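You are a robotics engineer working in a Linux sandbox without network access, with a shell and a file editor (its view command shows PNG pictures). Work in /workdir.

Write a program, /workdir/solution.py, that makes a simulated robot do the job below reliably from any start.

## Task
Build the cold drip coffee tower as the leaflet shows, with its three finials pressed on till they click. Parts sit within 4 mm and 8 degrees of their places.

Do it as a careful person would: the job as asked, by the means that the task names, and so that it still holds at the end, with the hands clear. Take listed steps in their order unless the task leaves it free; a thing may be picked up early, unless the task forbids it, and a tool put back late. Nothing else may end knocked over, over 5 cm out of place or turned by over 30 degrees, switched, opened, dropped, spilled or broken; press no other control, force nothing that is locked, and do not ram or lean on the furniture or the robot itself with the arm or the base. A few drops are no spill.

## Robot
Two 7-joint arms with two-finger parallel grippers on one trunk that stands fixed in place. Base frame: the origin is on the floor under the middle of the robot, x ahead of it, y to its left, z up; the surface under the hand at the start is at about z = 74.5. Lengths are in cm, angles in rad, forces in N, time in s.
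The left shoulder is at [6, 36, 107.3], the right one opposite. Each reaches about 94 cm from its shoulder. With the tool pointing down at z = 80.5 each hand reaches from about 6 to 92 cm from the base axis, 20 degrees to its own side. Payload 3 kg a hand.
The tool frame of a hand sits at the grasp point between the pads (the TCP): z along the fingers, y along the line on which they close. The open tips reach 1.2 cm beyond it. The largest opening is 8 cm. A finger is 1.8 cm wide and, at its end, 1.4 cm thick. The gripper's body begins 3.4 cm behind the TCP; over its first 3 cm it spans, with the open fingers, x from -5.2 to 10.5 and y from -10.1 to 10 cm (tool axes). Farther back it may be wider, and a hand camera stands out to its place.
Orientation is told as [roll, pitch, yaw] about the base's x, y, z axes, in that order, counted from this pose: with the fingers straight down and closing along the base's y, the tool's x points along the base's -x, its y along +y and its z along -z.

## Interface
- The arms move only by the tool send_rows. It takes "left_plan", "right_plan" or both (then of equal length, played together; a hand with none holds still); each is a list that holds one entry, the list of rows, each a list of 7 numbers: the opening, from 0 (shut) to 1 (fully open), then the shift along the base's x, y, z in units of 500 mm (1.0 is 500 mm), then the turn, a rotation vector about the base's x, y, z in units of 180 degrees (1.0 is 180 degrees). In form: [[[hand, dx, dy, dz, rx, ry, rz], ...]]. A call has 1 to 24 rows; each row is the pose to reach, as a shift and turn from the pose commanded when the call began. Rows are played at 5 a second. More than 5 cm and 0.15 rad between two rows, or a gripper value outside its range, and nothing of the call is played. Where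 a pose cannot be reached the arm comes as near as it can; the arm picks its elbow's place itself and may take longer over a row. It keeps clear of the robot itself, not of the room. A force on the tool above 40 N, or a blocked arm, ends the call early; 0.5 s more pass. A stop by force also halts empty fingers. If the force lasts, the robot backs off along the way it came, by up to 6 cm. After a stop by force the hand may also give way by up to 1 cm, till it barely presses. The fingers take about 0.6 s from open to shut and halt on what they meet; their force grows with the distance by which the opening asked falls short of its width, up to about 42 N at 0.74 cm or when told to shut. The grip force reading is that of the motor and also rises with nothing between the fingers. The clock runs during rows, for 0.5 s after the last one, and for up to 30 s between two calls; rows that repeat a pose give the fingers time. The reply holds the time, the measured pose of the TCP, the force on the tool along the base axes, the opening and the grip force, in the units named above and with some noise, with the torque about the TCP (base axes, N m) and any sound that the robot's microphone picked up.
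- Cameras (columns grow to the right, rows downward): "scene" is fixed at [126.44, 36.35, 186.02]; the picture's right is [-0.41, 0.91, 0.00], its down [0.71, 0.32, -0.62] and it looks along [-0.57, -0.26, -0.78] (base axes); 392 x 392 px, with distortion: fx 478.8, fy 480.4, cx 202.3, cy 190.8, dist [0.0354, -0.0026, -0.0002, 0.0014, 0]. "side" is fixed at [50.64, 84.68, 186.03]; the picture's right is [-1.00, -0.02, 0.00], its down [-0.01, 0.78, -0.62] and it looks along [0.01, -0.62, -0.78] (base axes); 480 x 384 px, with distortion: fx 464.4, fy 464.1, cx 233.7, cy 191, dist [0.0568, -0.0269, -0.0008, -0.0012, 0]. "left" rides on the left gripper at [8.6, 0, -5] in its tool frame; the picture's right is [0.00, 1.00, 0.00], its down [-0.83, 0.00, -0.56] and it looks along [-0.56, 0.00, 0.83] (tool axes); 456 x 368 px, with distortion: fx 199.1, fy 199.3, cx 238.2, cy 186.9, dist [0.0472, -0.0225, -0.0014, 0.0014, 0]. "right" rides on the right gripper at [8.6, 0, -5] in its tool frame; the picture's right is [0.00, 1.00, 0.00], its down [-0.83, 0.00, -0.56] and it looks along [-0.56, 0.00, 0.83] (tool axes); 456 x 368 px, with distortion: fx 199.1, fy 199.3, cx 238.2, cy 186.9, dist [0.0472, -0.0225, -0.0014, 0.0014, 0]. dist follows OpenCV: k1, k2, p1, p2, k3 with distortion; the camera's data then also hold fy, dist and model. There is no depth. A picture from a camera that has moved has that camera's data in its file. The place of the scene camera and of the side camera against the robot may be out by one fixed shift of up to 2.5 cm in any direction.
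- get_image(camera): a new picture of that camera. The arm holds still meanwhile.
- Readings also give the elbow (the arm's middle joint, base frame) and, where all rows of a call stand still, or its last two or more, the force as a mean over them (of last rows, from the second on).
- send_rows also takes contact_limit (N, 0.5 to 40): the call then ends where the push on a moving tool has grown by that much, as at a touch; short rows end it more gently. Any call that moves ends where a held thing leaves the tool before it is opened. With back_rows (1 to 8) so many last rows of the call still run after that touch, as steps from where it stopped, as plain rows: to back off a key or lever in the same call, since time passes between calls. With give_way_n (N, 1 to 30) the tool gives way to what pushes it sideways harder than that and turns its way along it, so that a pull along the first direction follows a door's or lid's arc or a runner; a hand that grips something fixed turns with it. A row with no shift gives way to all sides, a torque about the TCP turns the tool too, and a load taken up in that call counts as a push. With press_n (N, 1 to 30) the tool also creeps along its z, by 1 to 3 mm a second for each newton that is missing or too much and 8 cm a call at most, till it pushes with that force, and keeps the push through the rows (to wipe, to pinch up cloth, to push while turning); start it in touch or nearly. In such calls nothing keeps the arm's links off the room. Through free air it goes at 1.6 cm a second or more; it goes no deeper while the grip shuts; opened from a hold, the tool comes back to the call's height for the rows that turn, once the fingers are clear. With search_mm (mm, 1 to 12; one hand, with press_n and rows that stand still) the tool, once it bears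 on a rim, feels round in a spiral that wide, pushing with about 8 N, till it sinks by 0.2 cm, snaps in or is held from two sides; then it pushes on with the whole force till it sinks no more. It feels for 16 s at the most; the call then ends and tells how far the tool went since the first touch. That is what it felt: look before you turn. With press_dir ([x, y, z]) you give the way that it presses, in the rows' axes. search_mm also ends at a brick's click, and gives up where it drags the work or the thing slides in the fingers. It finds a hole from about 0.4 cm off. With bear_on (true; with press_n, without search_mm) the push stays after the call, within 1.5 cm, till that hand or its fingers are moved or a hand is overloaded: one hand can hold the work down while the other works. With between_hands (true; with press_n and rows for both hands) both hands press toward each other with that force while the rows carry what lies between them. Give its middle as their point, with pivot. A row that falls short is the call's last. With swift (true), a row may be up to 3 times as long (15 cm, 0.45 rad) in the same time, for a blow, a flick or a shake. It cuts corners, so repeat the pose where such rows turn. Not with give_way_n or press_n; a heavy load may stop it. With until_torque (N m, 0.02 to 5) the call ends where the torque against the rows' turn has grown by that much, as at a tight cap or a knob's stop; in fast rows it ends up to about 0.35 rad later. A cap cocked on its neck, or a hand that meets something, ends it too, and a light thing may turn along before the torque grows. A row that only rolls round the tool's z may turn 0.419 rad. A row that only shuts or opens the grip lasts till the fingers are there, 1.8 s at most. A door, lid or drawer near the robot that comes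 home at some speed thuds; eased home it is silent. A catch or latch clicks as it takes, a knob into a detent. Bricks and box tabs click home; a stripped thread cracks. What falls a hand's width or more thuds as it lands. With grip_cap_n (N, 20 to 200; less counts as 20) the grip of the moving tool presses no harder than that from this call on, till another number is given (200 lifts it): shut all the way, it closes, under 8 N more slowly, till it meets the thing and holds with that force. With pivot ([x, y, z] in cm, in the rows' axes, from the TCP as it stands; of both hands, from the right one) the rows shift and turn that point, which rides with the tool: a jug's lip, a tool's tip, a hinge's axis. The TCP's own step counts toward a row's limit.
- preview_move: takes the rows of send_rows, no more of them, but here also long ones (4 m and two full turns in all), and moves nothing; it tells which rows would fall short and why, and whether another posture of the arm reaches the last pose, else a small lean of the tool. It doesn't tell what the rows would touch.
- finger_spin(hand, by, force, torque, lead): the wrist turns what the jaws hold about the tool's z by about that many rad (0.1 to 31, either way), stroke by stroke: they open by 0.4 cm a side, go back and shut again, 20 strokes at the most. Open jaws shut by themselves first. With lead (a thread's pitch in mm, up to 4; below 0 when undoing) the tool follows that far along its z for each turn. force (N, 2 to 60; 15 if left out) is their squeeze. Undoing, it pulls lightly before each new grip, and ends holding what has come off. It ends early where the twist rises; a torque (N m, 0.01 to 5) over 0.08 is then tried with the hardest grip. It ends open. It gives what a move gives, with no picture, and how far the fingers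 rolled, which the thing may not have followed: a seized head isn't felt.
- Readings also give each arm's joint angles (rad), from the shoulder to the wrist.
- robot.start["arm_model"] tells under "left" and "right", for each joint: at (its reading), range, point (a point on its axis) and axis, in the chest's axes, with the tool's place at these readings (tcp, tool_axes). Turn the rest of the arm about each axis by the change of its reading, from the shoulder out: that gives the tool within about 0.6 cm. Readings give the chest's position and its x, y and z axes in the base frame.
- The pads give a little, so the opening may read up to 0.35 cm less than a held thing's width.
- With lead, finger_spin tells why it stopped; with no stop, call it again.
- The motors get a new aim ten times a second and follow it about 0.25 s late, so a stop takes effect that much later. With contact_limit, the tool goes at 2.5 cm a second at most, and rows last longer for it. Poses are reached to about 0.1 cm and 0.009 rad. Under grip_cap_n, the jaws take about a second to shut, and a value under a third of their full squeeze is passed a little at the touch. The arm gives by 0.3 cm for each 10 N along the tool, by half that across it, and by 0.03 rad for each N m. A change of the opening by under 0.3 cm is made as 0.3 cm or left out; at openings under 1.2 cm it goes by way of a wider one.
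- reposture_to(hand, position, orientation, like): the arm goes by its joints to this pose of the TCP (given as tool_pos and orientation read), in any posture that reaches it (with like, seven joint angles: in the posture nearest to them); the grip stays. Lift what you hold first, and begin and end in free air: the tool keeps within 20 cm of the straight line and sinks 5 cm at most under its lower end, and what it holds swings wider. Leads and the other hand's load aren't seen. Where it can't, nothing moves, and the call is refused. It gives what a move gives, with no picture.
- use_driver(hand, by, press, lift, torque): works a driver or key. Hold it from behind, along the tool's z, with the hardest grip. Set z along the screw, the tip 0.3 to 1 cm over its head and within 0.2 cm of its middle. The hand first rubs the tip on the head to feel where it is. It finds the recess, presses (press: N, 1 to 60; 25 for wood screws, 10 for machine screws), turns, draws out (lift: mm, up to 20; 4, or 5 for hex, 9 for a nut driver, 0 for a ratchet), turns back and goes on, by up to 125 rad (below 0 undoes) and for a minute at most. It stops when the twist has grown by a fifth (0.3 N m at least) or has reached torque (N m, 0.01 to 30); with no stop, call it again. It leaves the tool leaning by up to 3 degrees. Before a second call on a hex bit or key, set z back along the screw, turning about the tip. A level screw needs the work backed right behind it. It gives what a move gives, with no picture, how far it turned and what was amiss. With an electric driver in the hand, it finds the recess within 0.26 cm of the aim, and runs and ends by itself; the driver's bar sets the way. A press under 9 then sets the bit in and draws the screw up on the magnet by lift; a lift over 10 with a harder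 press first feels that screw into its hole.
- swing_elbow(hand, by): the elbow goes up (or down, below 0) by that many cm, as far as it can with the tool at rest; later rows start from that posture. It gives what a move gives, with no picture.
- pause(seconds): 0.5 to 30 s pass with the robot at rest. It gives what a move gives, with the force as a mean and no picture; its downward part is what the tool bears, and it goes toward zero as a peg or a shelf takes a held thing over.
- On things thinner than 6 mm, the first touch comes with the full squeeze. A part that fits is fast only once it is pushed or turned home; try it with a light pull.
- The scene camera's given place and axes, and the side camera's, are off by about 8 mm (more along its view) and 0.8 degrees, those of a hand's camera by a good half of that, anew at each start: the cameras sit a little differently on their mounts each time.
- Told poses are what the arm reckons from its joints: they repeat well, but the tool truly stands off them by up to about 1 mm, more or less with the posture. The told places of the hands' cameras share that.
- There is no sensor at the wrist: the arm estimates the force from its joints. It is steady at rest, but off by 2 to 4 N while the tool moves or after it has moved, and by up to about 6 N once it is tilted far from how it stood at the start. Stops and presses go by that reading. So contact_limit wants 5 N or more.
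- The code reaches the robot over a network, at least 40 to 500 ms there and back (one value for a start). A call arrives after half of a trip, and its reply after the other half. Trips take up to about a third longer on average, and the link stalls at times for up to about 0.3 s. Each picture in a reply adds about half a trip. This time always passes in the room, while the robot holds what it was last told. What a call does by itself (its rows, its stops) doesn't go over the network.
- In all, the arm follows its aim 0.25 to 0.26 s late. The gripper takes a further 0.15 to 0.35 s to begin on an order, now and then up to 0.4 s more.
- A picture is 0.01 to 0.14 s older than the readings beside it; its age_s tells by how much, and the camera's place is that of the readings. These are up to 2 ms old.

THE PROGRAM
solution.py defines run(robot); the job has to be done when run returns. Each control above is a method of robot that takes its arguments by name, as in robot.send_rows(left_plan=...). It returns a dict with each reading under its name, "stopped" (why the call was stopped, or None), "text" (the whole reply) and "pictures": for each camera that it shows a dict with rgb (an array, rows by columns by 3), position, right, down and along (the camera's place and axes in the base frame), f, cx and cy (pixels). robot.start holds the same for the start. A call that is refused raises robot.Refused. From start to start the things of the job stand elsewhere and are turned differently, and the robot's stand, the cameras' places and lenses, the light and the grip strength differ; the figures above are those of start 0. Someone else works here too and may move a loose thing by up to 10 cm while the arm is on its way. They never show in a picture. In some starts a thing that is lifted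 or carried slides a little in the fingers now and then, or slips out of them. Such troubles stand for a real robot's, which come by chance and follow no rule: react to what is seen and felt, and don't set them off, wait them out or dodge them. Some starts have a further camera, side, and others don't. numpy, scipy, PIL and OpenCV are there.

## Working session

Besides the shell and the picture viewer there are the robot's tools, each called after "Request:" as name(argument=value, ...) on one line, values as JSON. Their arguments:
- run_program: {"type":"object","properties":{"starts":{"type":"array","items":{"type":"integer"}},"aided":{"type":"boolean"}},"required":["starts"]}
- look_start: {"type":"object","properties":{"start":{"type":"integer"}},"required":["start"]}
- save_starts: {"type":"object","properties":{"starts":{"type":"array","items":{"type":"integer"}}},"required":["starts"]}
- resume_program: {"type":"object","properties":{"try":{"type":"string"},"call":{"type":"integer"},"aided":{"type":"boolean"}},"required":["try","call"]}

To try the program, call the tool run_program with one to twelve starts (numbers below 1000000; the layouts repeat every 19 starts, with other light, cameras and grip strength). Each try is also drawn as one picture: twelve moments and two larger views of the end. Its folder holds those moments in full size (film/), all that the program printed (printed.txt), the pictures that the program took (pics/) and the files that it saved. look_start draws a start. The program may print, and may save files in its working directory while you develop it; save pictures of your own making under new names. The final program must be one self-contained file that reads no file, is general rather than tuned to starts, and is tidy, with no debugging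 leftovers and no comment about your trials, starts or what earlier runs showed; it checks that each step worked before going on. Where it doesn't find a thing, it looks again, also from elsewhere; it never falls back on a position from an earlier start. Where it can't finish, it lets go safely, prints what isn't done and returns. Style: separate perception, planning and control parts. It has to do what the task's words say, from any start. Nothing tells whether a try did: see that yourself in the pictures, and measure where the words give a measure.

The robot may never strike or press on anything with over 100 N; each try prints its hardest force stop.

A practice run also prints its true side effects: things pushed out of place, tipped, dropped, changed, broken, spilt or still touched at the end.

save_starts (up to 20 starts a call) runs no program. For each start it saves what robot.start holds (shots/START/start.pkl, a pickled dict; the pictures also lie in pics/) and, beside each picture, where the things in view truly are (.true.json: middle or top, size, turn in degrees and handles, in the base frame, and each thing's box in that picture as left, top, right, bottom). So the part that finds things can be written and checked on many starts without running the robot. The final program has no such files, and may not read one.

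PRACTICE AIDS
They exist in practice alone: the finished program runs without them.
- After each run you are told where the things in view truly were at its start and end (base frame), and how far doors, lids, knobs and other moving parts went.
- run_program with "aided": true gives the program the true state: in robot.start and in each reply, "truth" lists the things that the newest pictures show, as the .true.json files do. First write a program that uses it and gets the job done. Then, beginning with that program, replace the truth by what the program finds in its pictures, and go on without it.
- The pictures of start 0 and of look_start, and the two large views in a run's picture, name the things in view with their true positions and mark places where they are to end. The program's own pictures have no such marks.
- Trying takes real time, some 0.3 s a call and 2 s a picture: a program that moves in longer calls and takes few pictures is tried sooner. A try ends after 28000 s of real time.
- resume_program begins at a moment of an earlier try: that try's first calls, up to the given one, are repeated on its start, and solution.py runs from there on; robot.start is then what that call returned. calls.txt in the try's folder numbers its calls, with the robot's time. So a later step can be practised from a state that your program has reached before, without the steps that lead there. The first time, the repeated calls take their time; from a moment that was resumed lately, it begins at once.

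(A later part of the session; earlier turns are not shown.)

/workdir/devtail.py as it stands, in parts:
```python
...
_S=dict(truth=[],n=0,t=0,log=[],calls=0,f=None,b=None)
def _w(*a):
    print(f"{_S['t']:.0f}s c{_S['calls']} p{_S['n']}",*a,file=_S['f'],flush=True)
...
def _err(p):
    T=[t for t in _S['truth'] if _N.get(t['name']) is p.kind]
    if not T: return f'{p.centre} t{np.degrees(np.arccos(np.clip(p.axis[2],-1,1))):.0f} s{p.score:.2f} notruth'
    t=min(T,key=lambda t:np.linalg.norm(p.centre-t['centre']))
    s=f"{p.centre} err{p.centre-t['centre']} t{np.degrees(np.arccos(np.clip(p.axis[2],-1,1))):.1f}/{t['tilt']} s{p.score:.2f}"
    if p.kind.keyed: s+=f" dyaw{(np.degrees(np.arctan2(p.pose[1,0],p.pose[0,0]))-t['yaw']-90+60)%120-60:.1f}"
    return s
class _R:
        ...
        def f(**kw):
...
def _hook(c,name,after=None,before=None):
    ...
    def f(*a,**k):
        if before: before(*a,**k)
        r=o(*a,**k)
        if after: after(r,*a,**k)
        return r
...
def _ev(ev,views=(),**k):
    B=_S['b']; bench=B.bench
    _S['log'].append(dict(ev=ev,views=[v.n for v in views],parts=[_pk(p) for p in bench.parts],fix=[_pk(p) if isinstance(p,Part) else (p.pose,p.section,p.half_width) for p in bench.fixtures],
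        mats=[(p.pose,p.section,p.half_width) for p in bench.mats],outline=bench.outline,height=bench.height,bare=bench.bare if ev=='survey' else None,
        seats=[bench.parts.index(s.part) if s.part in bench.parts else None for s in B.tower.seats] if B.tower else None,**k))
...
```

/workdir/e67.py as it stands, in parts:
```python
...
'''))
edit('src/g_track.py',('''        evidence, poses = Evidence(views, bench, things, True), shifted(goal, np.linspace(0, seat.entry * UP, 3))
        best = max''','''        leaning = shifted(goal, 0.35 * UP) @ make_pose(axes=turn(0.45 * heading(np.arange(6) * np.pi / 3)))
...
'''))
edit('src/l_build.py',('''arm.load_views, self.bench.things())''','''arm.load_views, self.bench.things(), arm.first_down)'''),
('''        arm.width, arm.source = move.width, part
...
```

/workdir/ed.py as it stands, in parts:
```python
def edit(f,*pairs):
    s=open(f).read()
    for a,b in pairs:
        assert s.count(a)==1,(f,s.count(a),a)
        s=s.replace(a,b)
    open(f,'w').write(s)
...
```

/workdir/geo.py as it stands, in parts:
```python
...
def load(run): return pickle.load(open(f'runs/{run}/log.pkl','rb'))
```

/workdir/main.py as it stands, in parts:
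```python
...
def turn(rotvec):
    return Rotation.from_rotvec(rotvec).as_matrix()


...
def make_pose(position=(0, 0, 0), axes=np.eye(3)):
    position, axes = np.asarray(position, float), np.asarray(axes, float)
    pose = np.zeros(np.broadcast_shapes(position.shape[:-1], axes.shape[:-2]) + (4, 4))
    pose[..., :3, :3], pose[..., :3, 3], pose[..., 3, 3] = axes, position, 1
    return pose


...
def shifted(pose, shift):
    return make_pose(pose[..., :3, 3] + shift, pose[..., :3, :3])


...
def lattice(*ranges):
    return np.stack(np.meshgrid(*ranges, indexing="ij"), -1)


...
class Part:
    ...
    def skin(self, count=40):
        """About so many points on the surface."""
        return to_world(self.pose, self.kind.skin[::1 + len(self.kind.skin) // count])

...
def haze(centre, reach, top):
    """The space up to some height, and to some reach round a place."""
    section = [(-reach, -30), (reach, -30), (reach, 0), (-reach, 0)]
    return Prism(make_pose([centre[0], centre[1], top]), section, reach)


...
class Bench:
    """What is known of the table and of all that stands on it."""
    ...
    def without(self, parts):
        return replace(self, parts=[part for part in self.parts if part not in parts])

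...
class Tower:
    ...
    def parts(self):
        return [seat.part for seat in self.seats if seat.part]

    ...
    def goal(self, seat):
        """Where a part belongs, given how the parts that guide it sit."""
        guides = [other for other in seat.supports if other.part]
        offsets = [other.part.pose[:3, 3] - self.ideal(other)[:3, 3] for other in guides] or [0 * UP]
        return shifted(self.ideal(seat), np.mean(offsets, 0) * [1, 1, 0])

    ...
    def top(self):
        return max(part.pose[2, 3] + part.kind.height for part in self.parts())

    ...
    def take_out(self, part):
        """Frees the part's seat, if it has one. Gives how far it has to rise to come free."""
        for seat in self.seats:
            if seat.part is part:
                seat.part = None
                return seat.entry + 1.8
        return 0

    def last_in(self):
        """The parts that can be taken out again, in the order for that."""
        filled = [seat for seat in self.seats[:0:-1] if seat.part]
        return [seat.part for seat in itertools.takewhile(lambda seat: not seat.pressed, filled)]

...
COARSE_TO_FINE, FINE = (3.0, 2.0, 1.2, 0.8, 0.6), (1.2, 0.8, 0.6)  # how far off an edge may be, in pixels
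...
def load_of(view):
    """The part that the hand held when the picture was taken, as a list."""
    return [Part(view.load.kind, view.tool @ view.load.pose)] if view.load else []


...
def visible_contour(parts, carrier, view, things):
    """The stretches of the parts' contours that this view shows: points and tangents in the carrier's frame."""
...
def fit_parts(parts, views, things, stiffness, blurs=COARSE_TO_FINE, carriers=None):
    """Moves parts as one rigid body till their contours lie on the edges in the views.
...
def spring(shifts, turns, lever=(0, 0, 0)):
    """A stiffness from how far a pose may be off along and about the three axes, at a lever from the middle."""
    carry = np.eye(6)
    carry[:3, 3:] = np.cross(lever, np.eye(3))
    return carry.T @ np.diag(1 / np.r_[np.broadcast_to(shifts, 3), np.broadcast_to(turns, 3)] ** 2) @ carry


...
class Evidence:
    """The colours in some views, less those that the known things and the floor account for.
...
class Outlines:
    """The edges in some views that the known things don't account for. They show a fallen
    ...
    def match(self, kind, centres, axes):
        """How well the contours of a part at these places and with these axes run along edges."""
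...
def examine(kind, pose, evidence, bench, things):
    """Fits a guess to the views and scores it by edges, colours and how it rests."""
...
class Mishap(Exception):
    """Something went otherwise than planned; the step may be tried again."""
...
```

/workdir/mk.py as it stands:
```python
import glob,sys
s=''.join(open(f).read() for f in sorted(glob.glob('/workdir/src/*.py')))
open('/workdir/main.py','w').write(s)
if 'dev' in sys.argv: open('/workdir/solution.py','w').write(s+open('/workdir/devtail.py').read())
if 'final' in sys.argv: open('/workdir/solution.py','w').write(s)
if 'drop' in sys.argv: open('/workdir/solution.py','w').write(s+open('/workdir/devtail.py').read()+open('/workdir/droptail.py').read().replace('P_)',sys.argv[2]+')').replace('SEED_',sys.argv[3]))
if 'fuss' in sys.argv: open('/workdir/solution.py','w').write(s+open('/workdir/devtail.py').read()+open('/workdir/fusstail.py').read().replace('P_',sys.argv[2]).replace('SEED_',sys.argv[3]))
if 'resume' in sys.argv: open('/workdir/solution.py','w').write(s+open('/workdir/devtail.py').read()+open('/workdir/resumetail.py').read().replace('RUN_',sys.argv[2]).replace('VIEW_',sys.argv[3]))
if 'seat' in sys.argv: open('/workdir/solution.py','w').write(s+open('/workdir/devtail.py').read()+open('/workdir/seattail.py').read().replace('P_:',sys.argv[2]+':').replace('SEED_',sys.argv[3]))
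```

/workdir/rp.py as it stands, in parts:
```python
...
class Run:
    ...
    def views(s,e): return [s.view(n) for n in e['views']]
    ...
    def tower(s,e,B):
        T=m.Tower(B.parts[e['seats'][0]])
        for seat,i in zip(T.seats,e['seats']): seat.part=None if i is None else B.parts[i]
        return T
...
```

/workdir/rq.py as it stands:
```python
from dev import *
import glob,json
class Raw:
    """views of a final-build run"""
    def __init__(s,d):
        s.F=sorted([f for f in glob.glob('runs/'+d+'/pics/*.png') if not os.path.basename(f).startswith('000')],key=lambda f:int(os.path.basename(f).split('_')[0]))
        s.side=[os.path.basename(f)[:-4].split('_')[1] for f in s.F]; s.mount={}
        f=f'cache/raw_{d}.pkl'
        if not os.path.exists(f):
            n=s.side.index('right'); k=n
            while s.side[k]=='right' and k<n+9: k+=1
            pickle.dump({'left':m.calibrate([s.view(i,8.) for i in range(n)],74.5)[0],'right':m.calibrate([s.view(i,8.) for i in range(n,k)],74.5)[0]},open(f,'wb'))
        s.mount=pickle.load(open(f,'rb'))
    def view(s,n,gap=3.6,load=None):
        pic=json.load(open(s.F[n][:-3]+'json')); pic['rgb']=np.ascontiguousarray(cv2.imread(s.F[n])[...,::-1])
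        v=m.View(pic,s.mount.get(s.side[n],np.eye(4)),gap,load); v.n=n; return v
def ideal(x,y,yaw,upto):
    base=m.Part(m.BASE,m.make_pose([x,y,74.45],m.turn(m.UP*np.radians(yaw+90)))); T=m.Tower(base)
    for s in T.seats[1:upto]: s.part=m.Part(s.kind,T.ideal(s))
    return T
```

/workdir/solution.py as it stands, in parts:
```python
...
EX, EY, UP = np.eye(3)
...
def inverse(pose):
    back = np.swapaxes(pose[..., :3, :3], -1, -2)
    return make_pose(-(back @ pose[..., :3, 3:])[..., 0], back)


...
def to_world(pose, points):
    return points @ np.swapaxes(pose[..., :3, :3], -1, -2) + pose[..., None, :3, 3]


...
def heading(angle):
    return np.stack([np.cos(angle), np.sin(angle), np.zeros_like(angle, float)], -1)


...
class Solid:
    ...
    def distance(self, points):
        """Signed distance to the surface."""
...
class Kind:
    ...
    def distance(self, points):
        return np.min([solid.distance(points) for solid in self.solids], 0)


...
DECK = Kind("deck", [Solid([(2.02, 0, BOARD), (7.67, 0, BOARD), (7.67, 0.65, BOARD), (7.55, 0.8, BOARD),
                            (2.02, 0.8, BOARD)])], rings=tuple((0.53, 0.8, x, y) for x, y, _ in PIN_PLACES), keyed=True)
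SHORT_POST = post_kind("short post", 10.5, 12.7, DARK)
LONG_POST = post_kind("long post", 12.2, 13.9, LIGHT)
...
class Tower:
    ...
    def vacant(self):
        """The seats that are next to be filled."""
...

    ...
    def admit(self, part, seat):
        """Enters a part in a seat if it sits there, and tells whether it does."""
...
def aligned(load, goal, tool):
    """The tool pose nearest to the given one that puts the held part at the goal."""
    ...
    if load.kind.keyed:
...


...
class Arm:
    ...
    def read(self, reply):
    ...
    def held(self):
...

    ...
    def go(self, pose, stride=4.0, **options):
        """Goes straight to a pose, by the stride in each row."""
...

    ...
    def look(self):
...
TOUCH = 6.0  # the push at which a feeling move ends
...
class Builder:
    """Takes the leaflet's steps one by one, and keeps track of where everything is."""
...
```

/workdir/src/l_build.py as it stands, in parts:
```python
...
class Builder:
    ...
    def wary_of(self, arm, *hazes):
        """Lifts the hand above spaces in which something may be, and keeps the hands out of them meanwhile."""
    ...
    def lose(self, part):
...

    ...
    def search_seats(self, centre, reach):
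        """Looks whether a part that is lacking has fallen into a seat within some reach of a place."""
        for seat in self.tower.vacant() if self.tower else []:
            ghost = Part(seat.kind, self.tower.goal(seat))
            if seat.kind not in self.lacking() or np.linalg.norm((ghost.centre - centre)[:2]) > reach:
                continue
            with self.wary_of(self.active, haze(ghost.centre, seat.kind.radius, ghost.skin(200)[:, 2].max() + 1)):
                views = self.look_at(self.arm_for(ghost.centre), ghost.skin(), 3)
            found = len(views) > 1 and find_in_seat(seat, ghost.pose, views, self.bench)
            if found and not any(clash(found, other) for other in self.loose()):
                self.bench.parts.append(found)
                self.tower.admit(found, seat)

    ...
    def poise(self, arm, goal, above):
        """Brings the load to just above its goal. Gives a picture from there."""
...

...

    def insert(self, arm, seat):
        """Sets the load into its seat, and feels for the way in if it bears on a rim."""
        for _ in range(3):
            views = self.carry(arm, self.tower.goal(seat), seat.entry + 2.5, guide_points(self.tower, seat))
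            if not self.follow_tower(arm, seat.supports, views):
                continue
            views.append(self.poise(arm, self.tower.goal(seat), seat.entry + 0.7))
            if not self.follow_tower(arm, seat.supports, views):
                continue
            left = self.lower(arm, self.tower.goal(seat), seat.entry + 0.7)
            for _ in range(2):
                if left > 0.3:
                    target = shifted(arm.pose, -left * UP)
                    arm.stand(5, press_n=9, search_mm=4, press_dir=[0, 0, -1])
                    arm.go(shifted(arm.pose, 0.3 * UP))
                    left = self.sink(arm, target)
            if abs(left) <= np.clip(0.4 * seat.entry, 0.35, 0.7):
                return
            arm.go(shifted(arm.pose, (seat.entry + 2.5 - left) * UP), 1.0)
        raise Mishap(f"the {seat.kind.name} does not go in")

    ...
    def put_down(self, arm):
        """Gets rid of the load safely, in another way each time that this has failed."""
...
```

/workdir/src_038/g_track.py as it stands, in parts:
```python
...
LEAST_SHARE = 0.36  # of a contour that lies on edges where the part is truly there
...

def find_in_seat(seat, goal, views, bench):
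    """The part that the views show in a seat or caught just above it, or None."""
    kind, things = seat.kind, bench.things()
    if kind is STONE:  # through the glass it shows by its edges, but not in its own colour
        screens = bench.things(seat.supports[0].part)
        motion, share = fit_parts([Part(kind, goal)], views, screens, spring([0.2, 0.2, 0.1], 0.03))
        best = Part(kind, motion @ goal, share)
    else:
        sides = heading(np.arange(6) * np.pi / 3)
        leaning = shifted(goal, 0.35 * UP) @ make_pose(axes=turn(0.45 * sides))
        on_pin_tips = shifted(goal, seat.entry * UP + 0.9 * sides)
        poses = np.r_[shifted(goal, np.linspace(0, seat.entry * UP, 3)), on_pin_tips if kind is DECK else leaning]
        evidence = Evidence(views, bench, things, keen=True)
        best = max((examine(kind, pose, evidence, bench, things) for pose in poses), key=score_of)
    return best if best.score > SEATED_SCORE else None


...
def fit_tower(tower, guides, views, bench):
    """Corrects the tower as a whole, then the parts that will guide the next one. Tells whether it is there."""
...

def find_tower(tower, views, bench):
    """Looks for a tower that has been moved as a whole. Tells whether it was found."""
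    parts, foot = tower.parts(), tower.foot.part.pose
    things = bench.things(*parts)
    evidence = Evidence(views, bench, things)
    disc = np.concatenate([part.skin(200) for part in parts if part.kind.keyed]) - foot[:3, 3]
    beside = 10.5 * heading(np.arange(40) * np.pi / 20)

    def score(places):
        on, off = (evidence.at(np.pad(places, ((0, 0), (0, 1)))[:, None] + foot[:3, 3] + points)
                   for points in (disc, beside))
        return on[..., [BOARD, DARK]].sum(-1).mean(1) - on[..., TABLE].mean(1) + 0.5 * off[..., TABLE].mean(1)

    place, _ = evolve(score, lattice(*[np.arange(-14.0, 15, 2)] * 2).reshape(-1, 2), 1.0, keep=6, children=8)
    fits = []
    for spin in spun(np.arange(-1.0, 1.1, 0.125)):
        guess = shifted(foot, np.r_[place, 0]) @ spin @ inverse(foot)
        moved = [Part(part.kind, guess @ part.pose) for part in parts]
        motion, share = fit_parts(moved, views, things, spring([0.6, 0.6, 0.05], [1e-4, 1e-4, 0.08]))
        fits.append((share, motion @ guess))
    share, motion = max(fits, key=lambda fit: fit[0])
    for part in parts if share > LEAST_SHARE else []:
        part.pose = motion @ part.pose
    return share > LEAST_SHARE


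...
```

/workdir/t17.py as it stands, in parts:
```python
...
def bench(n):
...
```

View /workdir/v/seq.png

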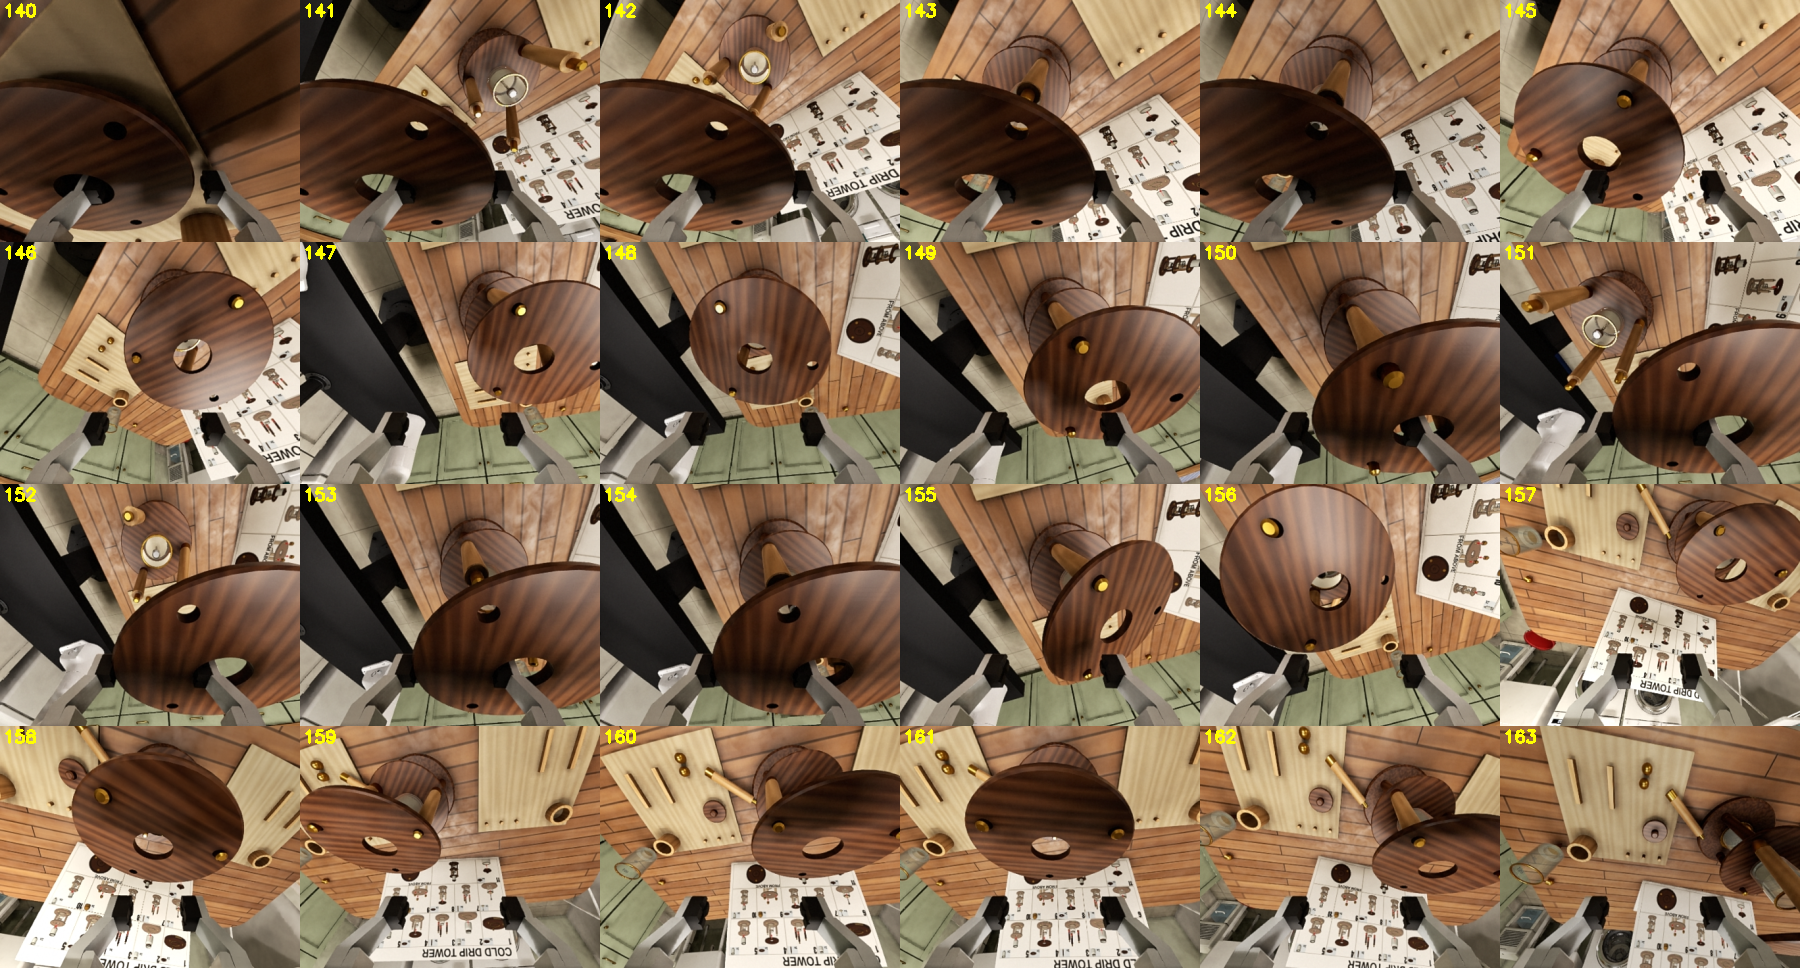

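```bash
cd /workdir && sed -n 175,463p src/f_find.py; cat resumetail.py seattail.py
```

```text
    return np.array(rows, np.float32)


class Outlines:
    """The edges in some views that the known things don't account for. They show a fallen
    part whose colours the light has changed."""

    def __init__(self, views, bench, things):
        self.bench, self.fields = bench, {}
        rims = [np.c_[bench.outline, np.full(len(bench.outline), bench.height)]]
        rims += [mat.corners()[[4, 5, 7, 6]] - drop * UP for mat in bench.mats for drop in (0, MAT_HEIGHT)]
        rims = np.concatenate([np.linspace(rim, np.roll(rim, -1, 0), 250).reshape(-1, 3) for rim in rims])
        boards = [thing for thing in things if isinstance(thing, Part) and thing.kind.keyed]
        for view in views:
            plain = edge_image(view).copy()
            plain[..., 0] = cv2.morphologyEx(plain[..., 0], cv2.MORPH_CLOSE, np.ones((4, 4)))  # no joints of planks
            across, down = (cv2.Sobel(cv2.GaussianBlur(plain, (0, 0), 0.7), -1, *way) / 8 for way in ((1, 0), (0, 1)))
            strength = (across ** 2 + down ** 2).sum(2, keepdims=True)
            slants = np.dstack([(down ** 2 - across ** 2).sum(2), -2 * (across * down).sum(2)]) / (strength + 0.15)
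            known = np.zeros(plain.shape[:2], np.uint8)
            lines = np.concatenate([rims] + [visible_contour([board], np.eye(4), view, [])[0] for board in boards])
            pixels = view.project(lines)
            known[tuple(pixels[view.shows(pixels)].round().astype(int).T[::-1])] = 1
            slants[cv2.dilate(known, np.ones((7, 7))) > 0] *= 0.3
            for thing in [*things, *bench.stands, *load_of(view)]:
                for points, _ in thing.patches(False) if thing not in boards else []:
                    slants[Evidence.silhouette(view, points)] = 0
            self.fields[view] = cv2.GaussianBlur(slants, (0, 0), 1.5)

    def match(self, kind, centres, axes):
        """How well the contours of a part at these places and with these axes run along edges."""
        centres, axes = centres.astype(np.float32), axes.astype(np.float32)
        totals, counts = np.zeros((2, len(centres)))
        for view, slants in self.fields.items():
            distances = np.linalg.norm(view.eye - centres, axis=1)
            near = np.flatnonzero(view.shows(view.project(centres)) & (distances < 50))
            centre, axis = centres[near], axes[near]
            towards = ((view.eye - centre) / distances[near, None]).astype(np.float32)
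            side = unit(np.cross(axis, towards)).astype(np.float32)
            frames = np.stack([np.cross(side, axis), side, axis], 1)
            outlines = outlines_of(kind)[np.round(angle_between(axis, towards) * 12 / np.pi).astype(int)]
            pixels = view.project(centre[:, None] + outlines[:, 0] @ frames)
            slopes = view.project(centre[:, None] + frames) - view.project(centre)[:, None]
            u, v = np.moveaxis(outlines[:, 1] @ slopes, -1, 0)
            level, slanted = np.moveaxis(sample(slants, pixels), -1, 0)
            along = (level * (u * u - v * v) + slanted * 2 * u * v) / (u * u + v * v + 1e-3)
            weights = view.shows(pixels) * np.minimum(30 / distances[near, None], 1) ** 2
            totals[near] += (along * weights).sum(1)
            counts[near] += weights.sum(1)
        return totals / (counts + 40)

    def guesses(self, kind, low, high, count):
        """The poses between two corners of the table in which a resting part matches best."""
        def placed(rows):
            axes = unit(rows[..., 3:])
            lifts = self.bench.floor(rows[..., :3]) + kind.rest_height(axes) + rows[..., 2]
            return rows[..., :3] * [1, 1, 0] + lifts[..., None] * UP, axes

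        def score(rows):
            return self.match(kind, *placed(rows)) - 0.03 * np.abs(rows[:, 2])

        places = lattice(np.arange(low[0], high[0], 0.6), np.arange(low[1], high[1], 0.6), [0.0]).reshape(-1, 3)
        places = places[self.bench.inset(places) > 0]
        tilts = np.radians(np.unique(np.array(kind.rests)[:, 1]))
        axes = np.concatenate([tilted(tilt, 25 if tilt else 1) for tilt in tilts])
        rows = np.concatenate(np.broadcast_arrays(places, axes[:, None]), -1)
        values, fits, poses = np.array([score(layer) for layer in rows]), [], []
        for _ in range(4 * count * bool(len(places))):
            axis, place = np.unravel_index(np.argmax(values), values.shape)
            apart = np.linalg.norm(places - places[place], axis=1)
            fits.append(evolve(score, rows[axis, apart < 1], [0.5, 0.5, 0.4, 0.08, 0.08, 0.08], 7, 8, 12))
            values[np.ix_(axes @ axes[axis] > 0.3, apart < 2.5)] = -1
        for row, _ in sorted(fits, key=lambda fit: -fit[1]):
            pose = pose_from(kind, *placed(row))
            if all(np.linalg.norm((pose - other)[:3, 3]) > 1.2 or pose[:3, 2] @ other[:3, 2] < 0.9 for other in poses):
                poses.append(pose)
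        return poses[:count]


def best_views(centre, views, count):
    """The nearest views that show a place."""
    shown = [view for view in views if view.shows(view.project(centre[None]))[0]]
    return sorted(shown, key=lambda view: np.linalg.norm(view.eye - centre))[:count]


def colour_match(part, views, evidence, things):
    """How far the part shows in its own colours, and its main colour ends at its outline."""
    kind, hits, spills = part.kind, np.zeros((SHADE, 2)), [np.zeros(5)]
    chosen = np.flatnonzero(kind.colours < SHADE)[::max(1, len(kind.skin) // 250)]
    colours = kind.colours[chosen]
    points, normals = to_world(part.pose, kind.skin[chosen]), kind.normals[chosen] @ part.pose[:3, :3].T
    for view in views:
        image, pixels = evidence.images[view], view.project(points)
        shows = view.shows(pixels) & ((unit(view.eye - points) * normals).sum(1) > 0.3)
        shows[shows] = ~hidden(points[shows], view.eye, [part, *things, *load_of(view)])
        values = sample(image, pixels[shows]) / 255
        values[:, BOARD] += 0.7 * values[:, DARK]  # boards in shadow
        matches = values[np.arange(len(values)), colours[shows]] + 0.3 * (1 - values[:, SHADE])
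        np.add.at(hits, colours[shows], np.c_[matches, np.ones(len(values))])
        shell = to_world(part.pose, kind.skin + 0.5 * kind.normals)
        hull = cv2.convexHull(view.project(shell).astype(np.float32))[:, 0]
        rim = np.concatenate([np.linspace(a, b, 1 + int(np.linalg.norm(a - b)), False)
                              for a, b in zip(hull, np.roll(hull, -1, 0))])
        rim += 1.5 * unit(rim - rim.mean(0))
        spills.append(sample(image, rim[view.shows(rim)])[:, kind.colour] / 255)
    weights = np.sqrt(hits[:, 1])
    match = (hits[:, 0] / (hits[:, 1] + 1e-6)) @ weights / (weights.sum() + 1e-6)
    return float(match * (1 - np.concatenate(spills).mean()) ** 2)


def with_best_spin(kind, pose, evidence):
    """Turns the base or a deck about its axis to where its three pins or holes show."""
    spins = pose @ spun(np.arange(0, 2 * np.pi / 3, 0.02))
    colours = evidence.at(to_world(spins, PIN_PLACES + UP * (kind.height - (0.6 if kind is BASE else 0))))
    return spins[np.argmin(ndimage.uniform_filter1d(colours[..., BOARD].sum(1), 5, mode="wrap"))]


def variants(kind, pose):
    """A guess, and the same turned end for end."""
    return [pose] + [pose_from(kind, Part(kind, pose).centre, -pose[:3, 2])] * (not kind.keyed)


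def rests(part, bench, things):
    """1 where the part bears on something; less where it hovers over that, or reaches into it."""
    drops = np.arange(0, 2.1, 0.1)
    points = (part.skin(200) - np.multiply.outer(drops, UP)[:, None]).astype(np.float32)
    near = [thing for thing in bench.mats + bench.stands + things
            if np.linalg.norm(thing.centre - part.centre) < thing.reach + part.reach + 2]
    gaps = np.array([part.centre[2] - part.kind.rest_height(part.axis) - bench.height - drops]
                    + [thing.distance(points).min(1) for thing in near])
    bears = (gaps < np.minimum(gaps[:, :1], 0) - 0.1).any(0)
    misfit = max(drops[np.argmax(np.r_[bears[:-1], True])] - 0.15, -gaps[:, 0].min())
    return 0.7 + 0.3 * float(np.exp(-(misfit / {FINIAL: 0.5, DECK: 2.0}.get(part.kind, 0.9)) ** 4))


def examine(kind, pose, evidence, bench, things):
    """Fits a guess to the views and scores it by edges, colours and how it rests."""
    views = best_views(Part(kind, pose).centre, evidence.views, 5)
    if len(views) < 2:
        return Part(kind, pose)
    if kind.keyed:
        pose = with_best_spin(kind, pose, evidence)
    lean = 0.01 if kind in (BASE, HOLDER) else 0.15

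    def fitted(start, blurs):
        motion, edges = fit_parts([Part(kind, start)], views, things, spring(0.6, [lean, lean, 0.15]), blurs)
        part = Part(kind, motion @ start)
        plausible = rests(part, bench, things) * (0.9 if part.axis[2] < -0.5 else 1)
        return replace(part, score=float(np.sqrt(edges * colour_match(part, views, evidence, things))) * plausible)

    part = fitted(pose, COARSE_TO_FINE)
    slides = (-0.5, 0.5) if 0.25 < part.score < SURE_SCORE else ()  # one ring is easily taken for the next
    return max([part] + [fitted(shifted(part.pose, slide * part.axis), FINE) for slide in slides], key=score_of)


class Gleam:
    """The brass that some views show round a place. Being a mirror, brass is sure to show its
    colour only where it reflects the light from above."""

    def __init__(self, centre, views, evidence):
        self.views, self.maps, self.totals = views, [], []
        self.points, self.normals, colours, self.areas = FINIAL.solids[0].surface(0.27)
        self.bore = colours == DARK
        for view in views:
            window = Evidence.silhouette(view, centre + 2.3 * unit(FINIAL.skin - FINIAL.middle))
            colours = evidence.images[view].astype(np.float32) / 255
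            brass = (colours[..., BRASS] + colours[..., WHITE]) * window
            self.maps.append(np.dstack([brass, colours[..., [TABLE, MAT, BOARD]].sum(2)]))
            depth = (centre - view.eye) @ view.pose[:3, 2]
            self.totals.append(brass.sum() * depth ** 3 / np.linalg.norm(centre - view.eye) / view.focal.prod())

    def overlap(self, poses):
        """How well a finial in each of these poses accounts for it, from 0 to 1."""
        points = to_world(poses, self.points).astype(np.float32)
        normals = (self.normals @ np.swapaxes(poses[:, :3, :3], 1, 2)).astype(np.float32)
        shares = []
        for view, image, total in zip(self.views, self.maps, self.totals):
            towards = unit(view.eye - points.mean((0, 1))).astype(np.float32)
            facing = np.maximum(normals @ towards, 0)
            lit = np.clip(3 * (2 * facing * normals[..., 2] - towards[2]) + 0.5, 0, 1)
            brass, floor = np.moveaxis(sample(image, view.project(points)), -1, 0)
            right = (facing * np.where(self.bore, 0.3, 1) * brass) @ self.areas
            wrong = (facing * np.where(self.bore, floor, lit * (1 - brass) + (1 - lit) * floor)) @ self.areas
            shares.append(right / (np.maximum(total, right) + wrong + 0.1))
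        return np.mean(shares, 0)


def finial_near(seed, evidence, bench, things):
    """The finial that best accounts for the brass near a place, however it is turned."""
    views = best_views(seed, evidence.views, 7)
    around = seed + 0.7 * np.r_[np.eye(3), -np.eye(2, 3)]
    views = [view for view in views if hidden(around, view.eye, things + load_of(view)).sum() < 2][:5]
    if len(views) < 2:
        return Part(FINIAL, make_pose(seed))
    gleam, found = Gleam(seed, views, evidence), []
    for tilt, wobble, bonus in ((0, 0, -0.02), (np.pi / 2, 0.25, 0), (2.5, 0.25, -0.02)):
        axes = np.sin(tilt) * heading(RANDOM.uniform(0, 2 * np.pi, 400)) + np.cos(tilt) * UP
        rows = np.c_[seed + RANDOM.normal(size=(400, 3)) * [0.4, 0.4, 0.6], axes]
        row, _ = evolve(lambda rows: gleam.overlap(pose_from(FINIAL, rows[:, :3], rows[:, 3:])), rows,
                        [0.25] * 3 + [wobble] * 3, rounds=7, keep=10, children=10)
        pose = pose_from(FINIAL, row[:3], row[3:])
        stiffness = spring(0.15, 0.4 * wobble + 0.002)
        motion, edges = fit_parts([Part(FINIAL, pose)], views, things, stiffness, COARSE_TO_FINE[1:])
        part = Part(FINIAL, motion @ pose)
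        part.score = float(np.sqrt(edges * gleam.overlap(part.pose[None])[0])) * rests(part, bench, things) + bonus
        found.append(part)
    return max(found, key=score_of)


def clash(part, thing):
    """Whether the two cannot both be there."""
    def overlap(a, b):
        return (b.distance(to_world(a.pose, a.kind.skin)) < -0.25).mean() > 0.12

    if np.linalg.norm(part.centre - thing.centre) > part.reach + thing.reach:
        return False
    if not isinstance(thing, Part):
        return overlap(part, thing)
    twin = thing.kind is part.kind and np.linalg.norm(part.centre - thing.centre) < 1.2
    return twin or overlap(part, thing) or overlap(thing, part)


def best_set(candidates, wanted):
    """The candidates that fit together and have the highest score in all."""
    sets = [[]]
    for part in sorted(candidates, key=lambda part: -part.score):
        clashes = {other for other in set(itertools.chain(*sets)) if clash(part, other)}
        sets += [chosen + [part] for chosen in sets if not clashes.intersection(chosen)
                 and sum(other.kind is part.kind for other in chosen) < wanted[part.kind]]
        sets = sorted(sets, key=lambda chosen: -sum(other.score - LEAST_SCORE for other in chosen))[:200]
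    return sets[0]


def find_parts(wanted, views, bench, known, low, high, height=15, keen=False):
    """Looks between two corners of the table for parts, given as kinds with counts, beside the known things."""
    found, space = [], None
    for group in SEARCH_ORDER:
        kinds, things, candidates = [kind for kind in group if wanted.get(kind)], known + found, []
        if not kinds:
            continue
        evidence = Evidence(views, bench, things, keen)
        if space is None or (found and found[-1].kind in (BASE, DECK)):
            space = ColourSpace(evidence, bench, [*low, bench.height + 0.4], [*high, bench.height + height], 0.6)
        for thing in things:
            space.erase(thing, 0.4 if isinstance(thing, Part) else 1.5)
        for kind in kinds:
            for seed in space.seeds(kind, wanted[kind] + 3):
                poses = guesses(kind, seed, space, bench)
                if kind is FINIAL:
                    candidates += [finial_near(Part(kind, pose).centre, evidence, bench, things) for pose in poses[:1]]
                else:
                    candidates += [examine(kind, other, evidence, bench, things)
                                   for pose in poses for other in variants(kind, pose)]
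            unsure = not any(part.kind is kind and part.score > SURE_SCORE for part in candidates)
            if bench.parts and unsure and not kind.keyed and kind is not FINIAL:
                poses = Outlines(views, bench, things).guesses(kind, low, high, 6)
                candidates += [examine(kind, pose, evidence, bench, things) for pose in poses]
        found += best_set([part for part in candidates if part.score > LEAST_SCORE
                           and not any(clash(part, other) for other in things)], wanted)
    return found


def stands_under(part, bench):
    """The peg of a post that stands on a mat, or the battens under a deck there."""
    floor = bench.floor(part.centre)
    foot = np.r_[part.centre[:2], floor]
    if floor == bench.height or part.axis[2] < 0.98:
        return []
    if part.kind is DECK:
        axes = max((part.pose @ spun(np.arange(3) * 2 * np.pi / 3))[:, :3, :3], key=lambda axes: abs(axes[0, 0]))
        return [Prism(make_pose(foot + axes @ place, axes), BATTEN_SECTION, 0.6) for place in BATTEN_PLACES]
    return [Part(PEG, make_pose(foot))] if part.kind in (SHORT_POST, LONG_POST) else []


def survey_bench(views, height):
    """All that the views show on a table of this height."""
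    bench = Bench(height)
    evidence = Evidence(views, bench)
    bench.outline = find_table(evidence, height)
    bench.mats, bench.fixtures = find_mats(evidence, bench), find_leaflet(evidence, bench)
    low, high = bench.outline.min(0), bench.outline.max(0)
    found = find_parts({**CONTENTS, HOLDER: 2}, views, bench, bench.things(), low, high)
    bench.parts = [part for part in found if part.kind is not HOLDER]
    bench.fixtures += [part for part in found if part.kind is HOLDER]
    bench.bare = find_bare(evidence, bench)
    bench.stands = [stand for part in bench.parts for stand in stands_under(part, bench)]
    return bench



# DEV: restore the state of an earlier try
def _restore(b):
    L=_p.load(open('/workdir/runs/RUN_/log.pkl','rb')); V=[l for l in L if l['ev']=='view']
    i=next(k for k,l in enumerate(L) if l is V[VIEW_]); e=next(l for l in L[i:] if 'parts' in l)
    P=lambda p: p and Part(globals()[p[0]],p[1].copy(),p[2])
    E0=next(l for l in L if l['ev']=='survey')
    B=Bench(e['height'],e['outline']); B.mats=[Prism(*x) for x in e['mats']]; B.parts=[P(p) for p in e['parts']]
    B.fixtures=[P(x) if isinstance(x[0],str) else Prism(*x) for x in e['fix']]; B.bare=E0['bare']; b.bench=B
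    b.tower=Tower(B.parts[e['seats'][0]])
    for s,k in zip(b.tower.seats,e['seats']): s.part=None if k is None else B.parts[k]; s.pressed=k is not None and s.kind is FINIAL
    for arm in b.arms: arm.mount=[v for v in V if v['side']==arm.side][-1]['mount']; arm.opening=arm.gap/8
    arm=b.active=b.arms[V[VIEW_]['side']=='right']; arm.load=P(V[VIEW_]['load'])
    if arm.load:
        arm.opening=0.; arm.width=arm.gap; arm.look(); arm.source=Part(arm.load.kind,shifted(arm.held().pose,np.array([1.5,0,-4.8])))
        seat=b.tower.vacant()[0]
        try: b.insert(arm,seat); b.check_seat(arm,b.release(arm),seat)
        except Mishap: b.failures=1; b.recover(); b.catch_up()
Builder.survey=_restore
_lk=Builder.lacking

# DEV forced slips just over the seat
_SE=dict(rng=None,done=set())
_low=Builder.lower
def _low2(b,arm,goal,above):
    if _SE['rng'] is None: _SE['rng']=np.random.default_rng(int(abs(arm.robot.start['left_tool_pos'][0]*100+arm.robot.start['right_tool_pos'][1]*1000))+SEED_)
    g=_SE['rng']; k=arm.load.kind
    if b.tower.distance(goal[:3,3])<7 and (k,round(goal[2,3]/5)) not in _SE['done'] and g.uniform()<P_:
        _SE['done'].add((k,round(goal[2,3]/5)))
        h=above if g.uniform()<.75 else g.uniform(0.3,above)
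        off=np.r_[g.normal(size=2)*g.choice([0.15,0.3,0.5]),0] if h==above else 0*UP
        arm.go(shifted(aligned(arm.load,goal,arm.pose),h*UP+off),0.4,contact_limit=TOUCH)
        load,arm.load=arm.load,None
        _w('DROP',k.name,'h%.1f'%h,off,_err(Part(k,arm.pose@load.pose)))
        arm.set_gap(open_gap(max(arm.gap,arm.width))); arm.stand(3)
        arm.go(drawn_back(arm.pose,retreat_of(k,inverse(load.pose))),1.0); arm.set_gap(0)
        arm.load=load; arm.stand(2)
    return _low(b,arm,goal,above)
Builder.lower=_low2
_hook(globals(),'find_in_seat',before=lambda s,g,v,b:_ev('inseat',v,seat=_S['b'].tower.seats.index(s)),after=lambda r,s,g,v,b:_w('INSEAT',s.kind.name,len(v),_err(r) if r else 'NONE'))
```

```bash
cd /workdir && cat > e68.py <<'E'
from ed import edit
edit('src/g_track.py',
('''def find_tower(tower, views, bench):''','''def is_amiss(part, views, bench):
    """Whether the views should show much of a seated part, and its edges aren't there."""
    things = bench.things(part)
    shown = sum(len(visible_contour([part], np.eye(4), view, things + load_of(view))[0]) for view in views)
    return shown > 100 and fit_parts([part], views, things, spring(0.04, 1e-4), FINE)[1] < LEAST_SHARE


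def find_tower(tower, views, bench):'''))
edit('src/l_build.py',
('''    def insert(self, arm, seat):
''','''    def check_guides(self, arm, seat, views):
        """Makes sure that the newest parts of the tower, if they are to guide the load, are still in their seats."""
        newest = self.tower.last_in()[:len(seat.supports)]
        for part in [guide.part for guide in seat.supports if guide.part in newest]:
            if self.failures < 2 and is_amiss(part, views, self.bench):
                with self.wary_of(arm, haze(part.centre, part.reach, self.tower.top() + 1)):
                    self.tower.take_out(part)
                    self.lose(part)
                    self.put_down(arm)
                raise Mishap(f"a {part.kind.name} is no longer in its place")

    def insert(self, arm, seat):
'''),
('''                continue
            views.append(self.poise(''','''                continue
            self.check_guides(arm, seat, views)
            views.append(self.poise('''),
('''            with self.wary_of(self.active, haze(ghost.centre, seat.kind.radius, ghost.skin(200)[:, 2].max() + 1)):''',
 '''            with self.wary_of(self.active, haze(ghost.centre, 0.7 * ghost.reach, ghost.skin(200)[:, 2].max() + 1)):'''))
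E
python e68.py && cat > t89.py <<'E'
from rq import *
R=Raw('039_start129'); T=ideal(52.6,9.2,-103,11)
B=m.Bench(74.5,np.array([[20,-70],[90,-70],[90,70],[20,70.]])); B.parts=T.parts()
for ns in ((133,134),(125,126),(141,142),(151,152),(133,134,135)):
    V=[R.view(n) for n in ns]
    print(ns,m.fit_tower(T,[],V,B),[(m.is_amiss(s.part,V,B),round(m.fit_parts([s.part],V,B.things(s.part),m.spring(0.04,1e-4),m.FINE)[1],2)) for s in T.seats[8:11]])
    s=T.seats[8]; f=m.find_in_seat(s,T.goal(s),V,B.without([s.part])); print('   ',f and (f.centre,f.axis,f.score))
E
python mk.py && python t89.py
```

```text
(133, 134) True [(True, 0.11), (True, 0.35), (False, 0.72)]
    None
(125, 126) True [(True, 0.24), (True, 0.16), (False, 0.6)]
    None
(141, 142) True [(True, 0.18), (False, 0.77), (False, 0.78)]
    None
(151, 152) True [(True, 0.32), (False, 0.72), (False, 0.82)]
    None
(133, 134, 135) True [(True, 0.13), (False, 0.46), (False, 0.69)]
    None
```

```bash
cd /workdir && cat > t90.py <<'E'
from rq import *
import time
R=Raw('039_start129'); T=ideal(52.6,9.2,-103,11)
B=m.Bench(74.5,np.array([[20,-70],[90,-70],[90,70],[20,70.]])); B.parts=T.parts()
for ns in ((133,134),(125,126),(141,142),(151,152),(133,134,135),(135,136)):
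    V=[R.view(n) for n in ns]; m.fit_tower(T,[],V,B)
    s=T.seats[8]; kind=s.kind; B2=B.without([s.part]); th=B2.things(); goal=T.goal(s); t0=time.time()
    leans=m.lattice(*[np.arange(-0.5,0.51,0.04)]*2,[0]).reshape(-1,3); 
    poses=m.shifted(goal,0.35*m.UP)@m.make_pose(axes=m.turn(leans))
    axes=poses[:,:3,2]; cs=poses[:,:3,3]+axes*kind.height/2
    sc=m.Outlines(V,B2,th).match(kind,cs,axes); ev=m.Evidence(V,B2,th,keen=True)
    o=np.argsort(-sc)[:4]; t1=time.time()
    print(ns,[(axes[k].round(2).tolist(),round(sc[k],2)) for k in o], round(t1-t0,2))
    for k in o[:3]:
        f=m.examine(kind,poses[k],ev,B2,th); print('    ',f.centre,f.axis,round(f.score,2))
    print(time.time()-t1)
E
python t90.py
```

```text
(133, 134) [([-0.15, -0.23, 0.96], np.float64(0.19)), ([-0.11, -0.24, 0.96], np.float64(0.16)), ([-0.22, -0.17, 0.96], np.float64(0.14)), ([-0.18, -0.18, 0.97], np.float64(0.12))] 0.19
     [57.49  6.43 95.09] [-0.18 -0.21  0.96] 0.44
     [57.57  6.52 94.68] [-0.19 -0.2   0.96] 0.42
     [57.72  6.75 93.69] [-0.22 -0.18  0.96] 0.41
0.11600875854492188
(125, 126) [([-0.15, -0.19, 0.97], np.float64(0.22)), ([-0.19, -0.22, 0.96], np.float64(0.17)), ([-0.18, -0.18, 0.97], np.float64(0.16)), ([-0.11, -0.2, 0.97], np.float64(0.13))] 0.14
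     [57.54  6.33 95.32] [-0.16 -0.22  0.96] 0.6
     [57.54  6.33 95.34] [-0.16 -0.22  0.96] 0.6
     [57.63  6.44 94.84] [-0.17 -0.22  0.96] 0.55
0.07922196388244629
(141, 142) [([-0.15, -0.19, 0.97], np.float64(0.17)), ([-0.18, -0.18, 0.97], np.float64(0.16)), ([-0.12, -0.24, 0.96], np.float64(0.13)), ([-0.15, -0.23, 0.96], np.float64(0.13))] 0.14
     [57.39  6.24 95.51] [-0.16 -0.22  0.96] 0.56
     [57.39  6.24 95.51] [-0.17 -0.21  0.96] 0.56
     [57.39  6.24 95.5 ] [-0.16 -0.22  0.96] 0.57
0.05213117599487305
(151, 152) [([-0.25, -0.32, 0.91], np.float64(0.14)), ([-0.26, -0.36, 0.9], np.float64(0.11)), ([-0.25, -0.28, 0.93], np.float64(0.1)), ([-0.3, -0.38, 0.87], np.float64(0.1))] 0.14
     [56.91  5.64 95.13] [-0.24 -0.3   0.92] 0.59
     [56.88  5.59 95.04] [-0.25 -0.3   0.92] 0.59
     [56.95  5.7  95.22] [-0.23 -0.29  0.93] 0.59
0.053990840911865234
(133, 134, 135) [([-0.12, -0.24, 0.96], np.float64(0.2)), ([-0.15, -0.23, 0.96], np.float64(0.2)), ([-0.18, -0.18, 0.97], np.float64(0.17)), ([-0.08, -0.25, 0.97], np.float64(0.15))] 0.23
     [57.52  6.42 95.06] [-0.17 -0.21  0.96] 0.46
     [57.52  6.43 95.07] [-0.18 -0.21  0.96] 0.47
     [57.61  6.55 94.53] [-0.19 -0.2   0.96] 0.44
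0.17257356643676758
(135, 136) [([-0.18, -0.18, 0.97], np.float64(0.13)), ([-0.12, -0.24, 0.96], np.float64(0.12)), ([-0.15, -0.23, 0.96], np.float64(0.1)), ([-0.21, -0.13, 0.97], np.float64(0.1))] 0.15
     [57.4   6.59 95.04] [-0.18 -0.18  0.97] 0.0
     [57.88  6.2  95.03] [-0.12 -0.24  0.96] 0.0
     [57.61  6.26 95.01] [-0.15 -0.23  0.96] 0.0
0.0008463859558105469
```

```bash
cd /workdir && cat > e69.py <<'E'
from ed import edit
edit('src/g_track.py',
('''def find_in_seat(seat, goal, views, bench):''','''def leaning_guesses(kind, goal, outlines):
    """Poses of a part that leans in its seat: far to each side, and wherever its contour runs along edges."""
    def leaning(turns):
        return shifted(goal, 0.35 * UP) @ make_pose(axes=turn(turns))

    poses = leaning(lattice(*[np.linspace(-0.48, 0.48, 25)] * 2, [0]).reshape(-1, 3))
    matches = outlines.match(kind, to_world(poses, kind.middle[None])[:, 0], poses[:, :3, 2])
    return np.r_[leaning(0.45 * heading(np.arange(6) * np.pi / 3)), poses[np.argsort(-matches)[:4]]]


def find_in_seat(seat, goal, views, bench):'''),
('''        sides = heading(np.arange(6) * np.pi / 3)
        leaning = shifted(goal, 0.35 * UP) @ make_pose(axes=turn(0.45 * sides))
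        on_pin_tips = shifted(goal, seat.entry * UP + 0.9 * sides)
        poses = np.r_[shifted(goal, np.linspace(0, seat.entry * UP, 3)), on_pin_tips if kind is DECK else leaning]
''','''        on_pin_tips = shifted(goal, seat.entry * UP + 0.9 * heading(np.arange(6) * np.pi / 3))
        askew = on_pin_tips if kind is DECK else leaning_guesses(kind, goal, Outlines(views, bench, things))
        poses = np.r_[shifted(goal, np.linspace(0, seat.entry * UP, 3)), askew]
'''))
E
python e69.py && python mk.py && python t89.py && cat droptail.py fusstail.py
cat > leantail.py <<'E'

# DEV a post is left askew, and the program is told that it sits
_LE=dict(rng=None,done=set(),fake=False)
_low=Builder.lower
def _low2(b,arm,goal,above):
    if _LE['rng'] is None: _LE['rng']=np.random.default_rng(int(abs(arm.robot.start['left_tool_pos'][0]*100+arm.robot.start['right_tool_pos'][1]*1000))+SEED_)
    g=_LE['rng']; k=arm.load.kind
    if b.tower.distance(goal[:3,3])<7 and k in (SHORT_POST,LONG_POST) and k not in _LE['done'] and g.uniform()<1/len(b.tower.vacant()):
        _LE['done'].add(k); _LE['fake']=True
        tgt=aligned(arm.load,goal,arm.pose); side=heading(g.uniform(0,6.28)); t=g.uniform(0.17,0.32)
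        arm.go(shifted(tgt,0.75*UP),0.3,contact_limit=TOUCH)
        piv=make_pose(goal[:3,3]+1.2*UP)
        arm.go(piv@make_pose(axes=turn(t*side))@inverse(piv)@arm.pose,0.3,contact_limit=TOUCH)
        _w('LEAN',k.name,t,side,arm.held().centre,arm.held().axis)
        return 0.
    return _low(b,arm,goal,above)
Builder.lower=_low2
_cs=Builder.check_seat
def _cs2(b,arm,part,seat):
    if _LE['fake']:
        _LE['fake']=False; arm.look(); _w('FAKE',_err(part)); part.pose=b.tower.goal(seat); b.tower.admit(part,seat); return
    return _cs(b,arm,part,seat)
Builder.check_seat=_cs2
_hook(globals(),'find_in_seat',before=lambda s,g,v,b:_ev('inseat',v,seat=_S['b'].tower.seats.index(s)),after=lambda r,s,g,v,b:_w('INSEAT',s.kind.name,len(v),_err(r) if r else 'NONE'))
_hook(globals(),'is_amiss',after=lambda r,p,v,b:_w('AMISS' if r else '  guide ok',_err(p)))
E
cat >> mk.py <<'E'

if 'lean' in sys.argv: open('/workdir/solution.py','w').write(s+open('/workdir/devtail.py').read()+open('/workdir/leantail.py').read().replace('SEED_',sys.argv[2]))
E
python mk.py lean 1; cat lg.sh
```

```text
(133, 134) True [(True, 0.11), (True, 0.35), (False, 0.72)]
    (array([57.65,  6.6 , 94.25]), array([-0.2 , -0.2 ,  0.96]), 0.4622050080775835)
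(125, 126) True [(True, 0.24), (True, 0.16), (False, 0.6)]
    (array([57.54,  6.33, 95.32]), array([-0.16, -0.22,  0.96]), 0.6167515799433474)
(141, 142) True [(True, 0.18), (False, 0.77), (False, 0.78)]
    (array([57.39,  6.24, 95.5 ]), array([-0.16, -0.21,  0.96]), 0.5657926001216701)
(151, 152) True [(True, 0.32), (False, 0.72), (False, 0.82)]
    (array([56.93,  5.68, 95.21]), array([-0.24, -0.29,  0.93]), 0.6017679118690253)
(133, 134, 135) True [(True, 0.13), (False, 0.46), (False, 0.69)]
    (array([57.53,  6.44, 95.01]), array([-0.18, -0.21,  0.96]), 0.49140712675170667)

# DEV forced drops
_DR=dict(rng=None,left=None,done=set(),p=P_)
def _picked(r,b,arm,p,mv,v):
    if _DR['rng'] is None: _DR['rng']=np.random.default_rng(int(abs(b.arms[0].robot.start['left_tool_pos'][0]*100+b.arms[0].robot.start['right_tool_pos'][1]*1000))+SEED_)
    g=_DR['rng']; _DR['left']=None
    if mv.seat and g.uniform()<_DR['p'].get(p.kind.name,_DR['p']['*']) and p.kind not in _DR['done']: _DR['left']=int(g.choice([2,3,4,4,5,5,6,7,9,12]));_DR['done'].add(p.kind)
_hook(Builder,'pick',after=_picked)
_send=Arm.send
def _send2(arm,rows,**k):
    if arm.load and _DR['left'] is not None and not k and len(rows)>4:
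        n=min(_DR['left'],len(rows)-2); _DR['left']=None; rows=np.array(rows)[:n+2]; rows[max(0,n-2):,0]=min(1,(arm.gap+1.2)/8)
        arm.read(arm.robot.send_rows(**{arm.side+'_plan':[rows.tolist()]})); _w('DROP',arm.load.kind.name,arm.pose[:3,3])
        return _send(arm,[[0,0,0,0,0,0,0]]*5)
    return _send(arm,rows,**k)
Arm.send=_send2

# DEV forced failures of an insertion
_FU=dict(rng=None,done=set())
_ins=Builder.insert
def _ins2(b,arm,seat):
    if _FU['rng'] is None: _FU['rng']=np.random.default_rng(int(abs(arm.robot.start['left_tool_pos'][0]*100+arm.robot.start['right_tool_pos'][1]*1000))+SEED_)
    if seat.kind not in _FU['done'] and _FU['rng'].uniform()<P_:
        _FU['done'].add(seat.kind)
        b.carry(arm,b.tower.goal(seat),seat.entry+2.5); raise Mishap('forced '+seat.kind.name)
    return _ins(b,arm,seat)
Builder.insert=_ins2
#!/bin/bash
# usage: lg.sh dir [grep pattern]
grep -v "as much as was asked" runs/$1/dev.txt | grep -v "send_rows  \['stops so far[^']*'\]" | sed 's/; the commanded pose is now the measured one//; s/stopped in row//' | grep -E "${2:-.}" | cut -c1-${3:-170}
```

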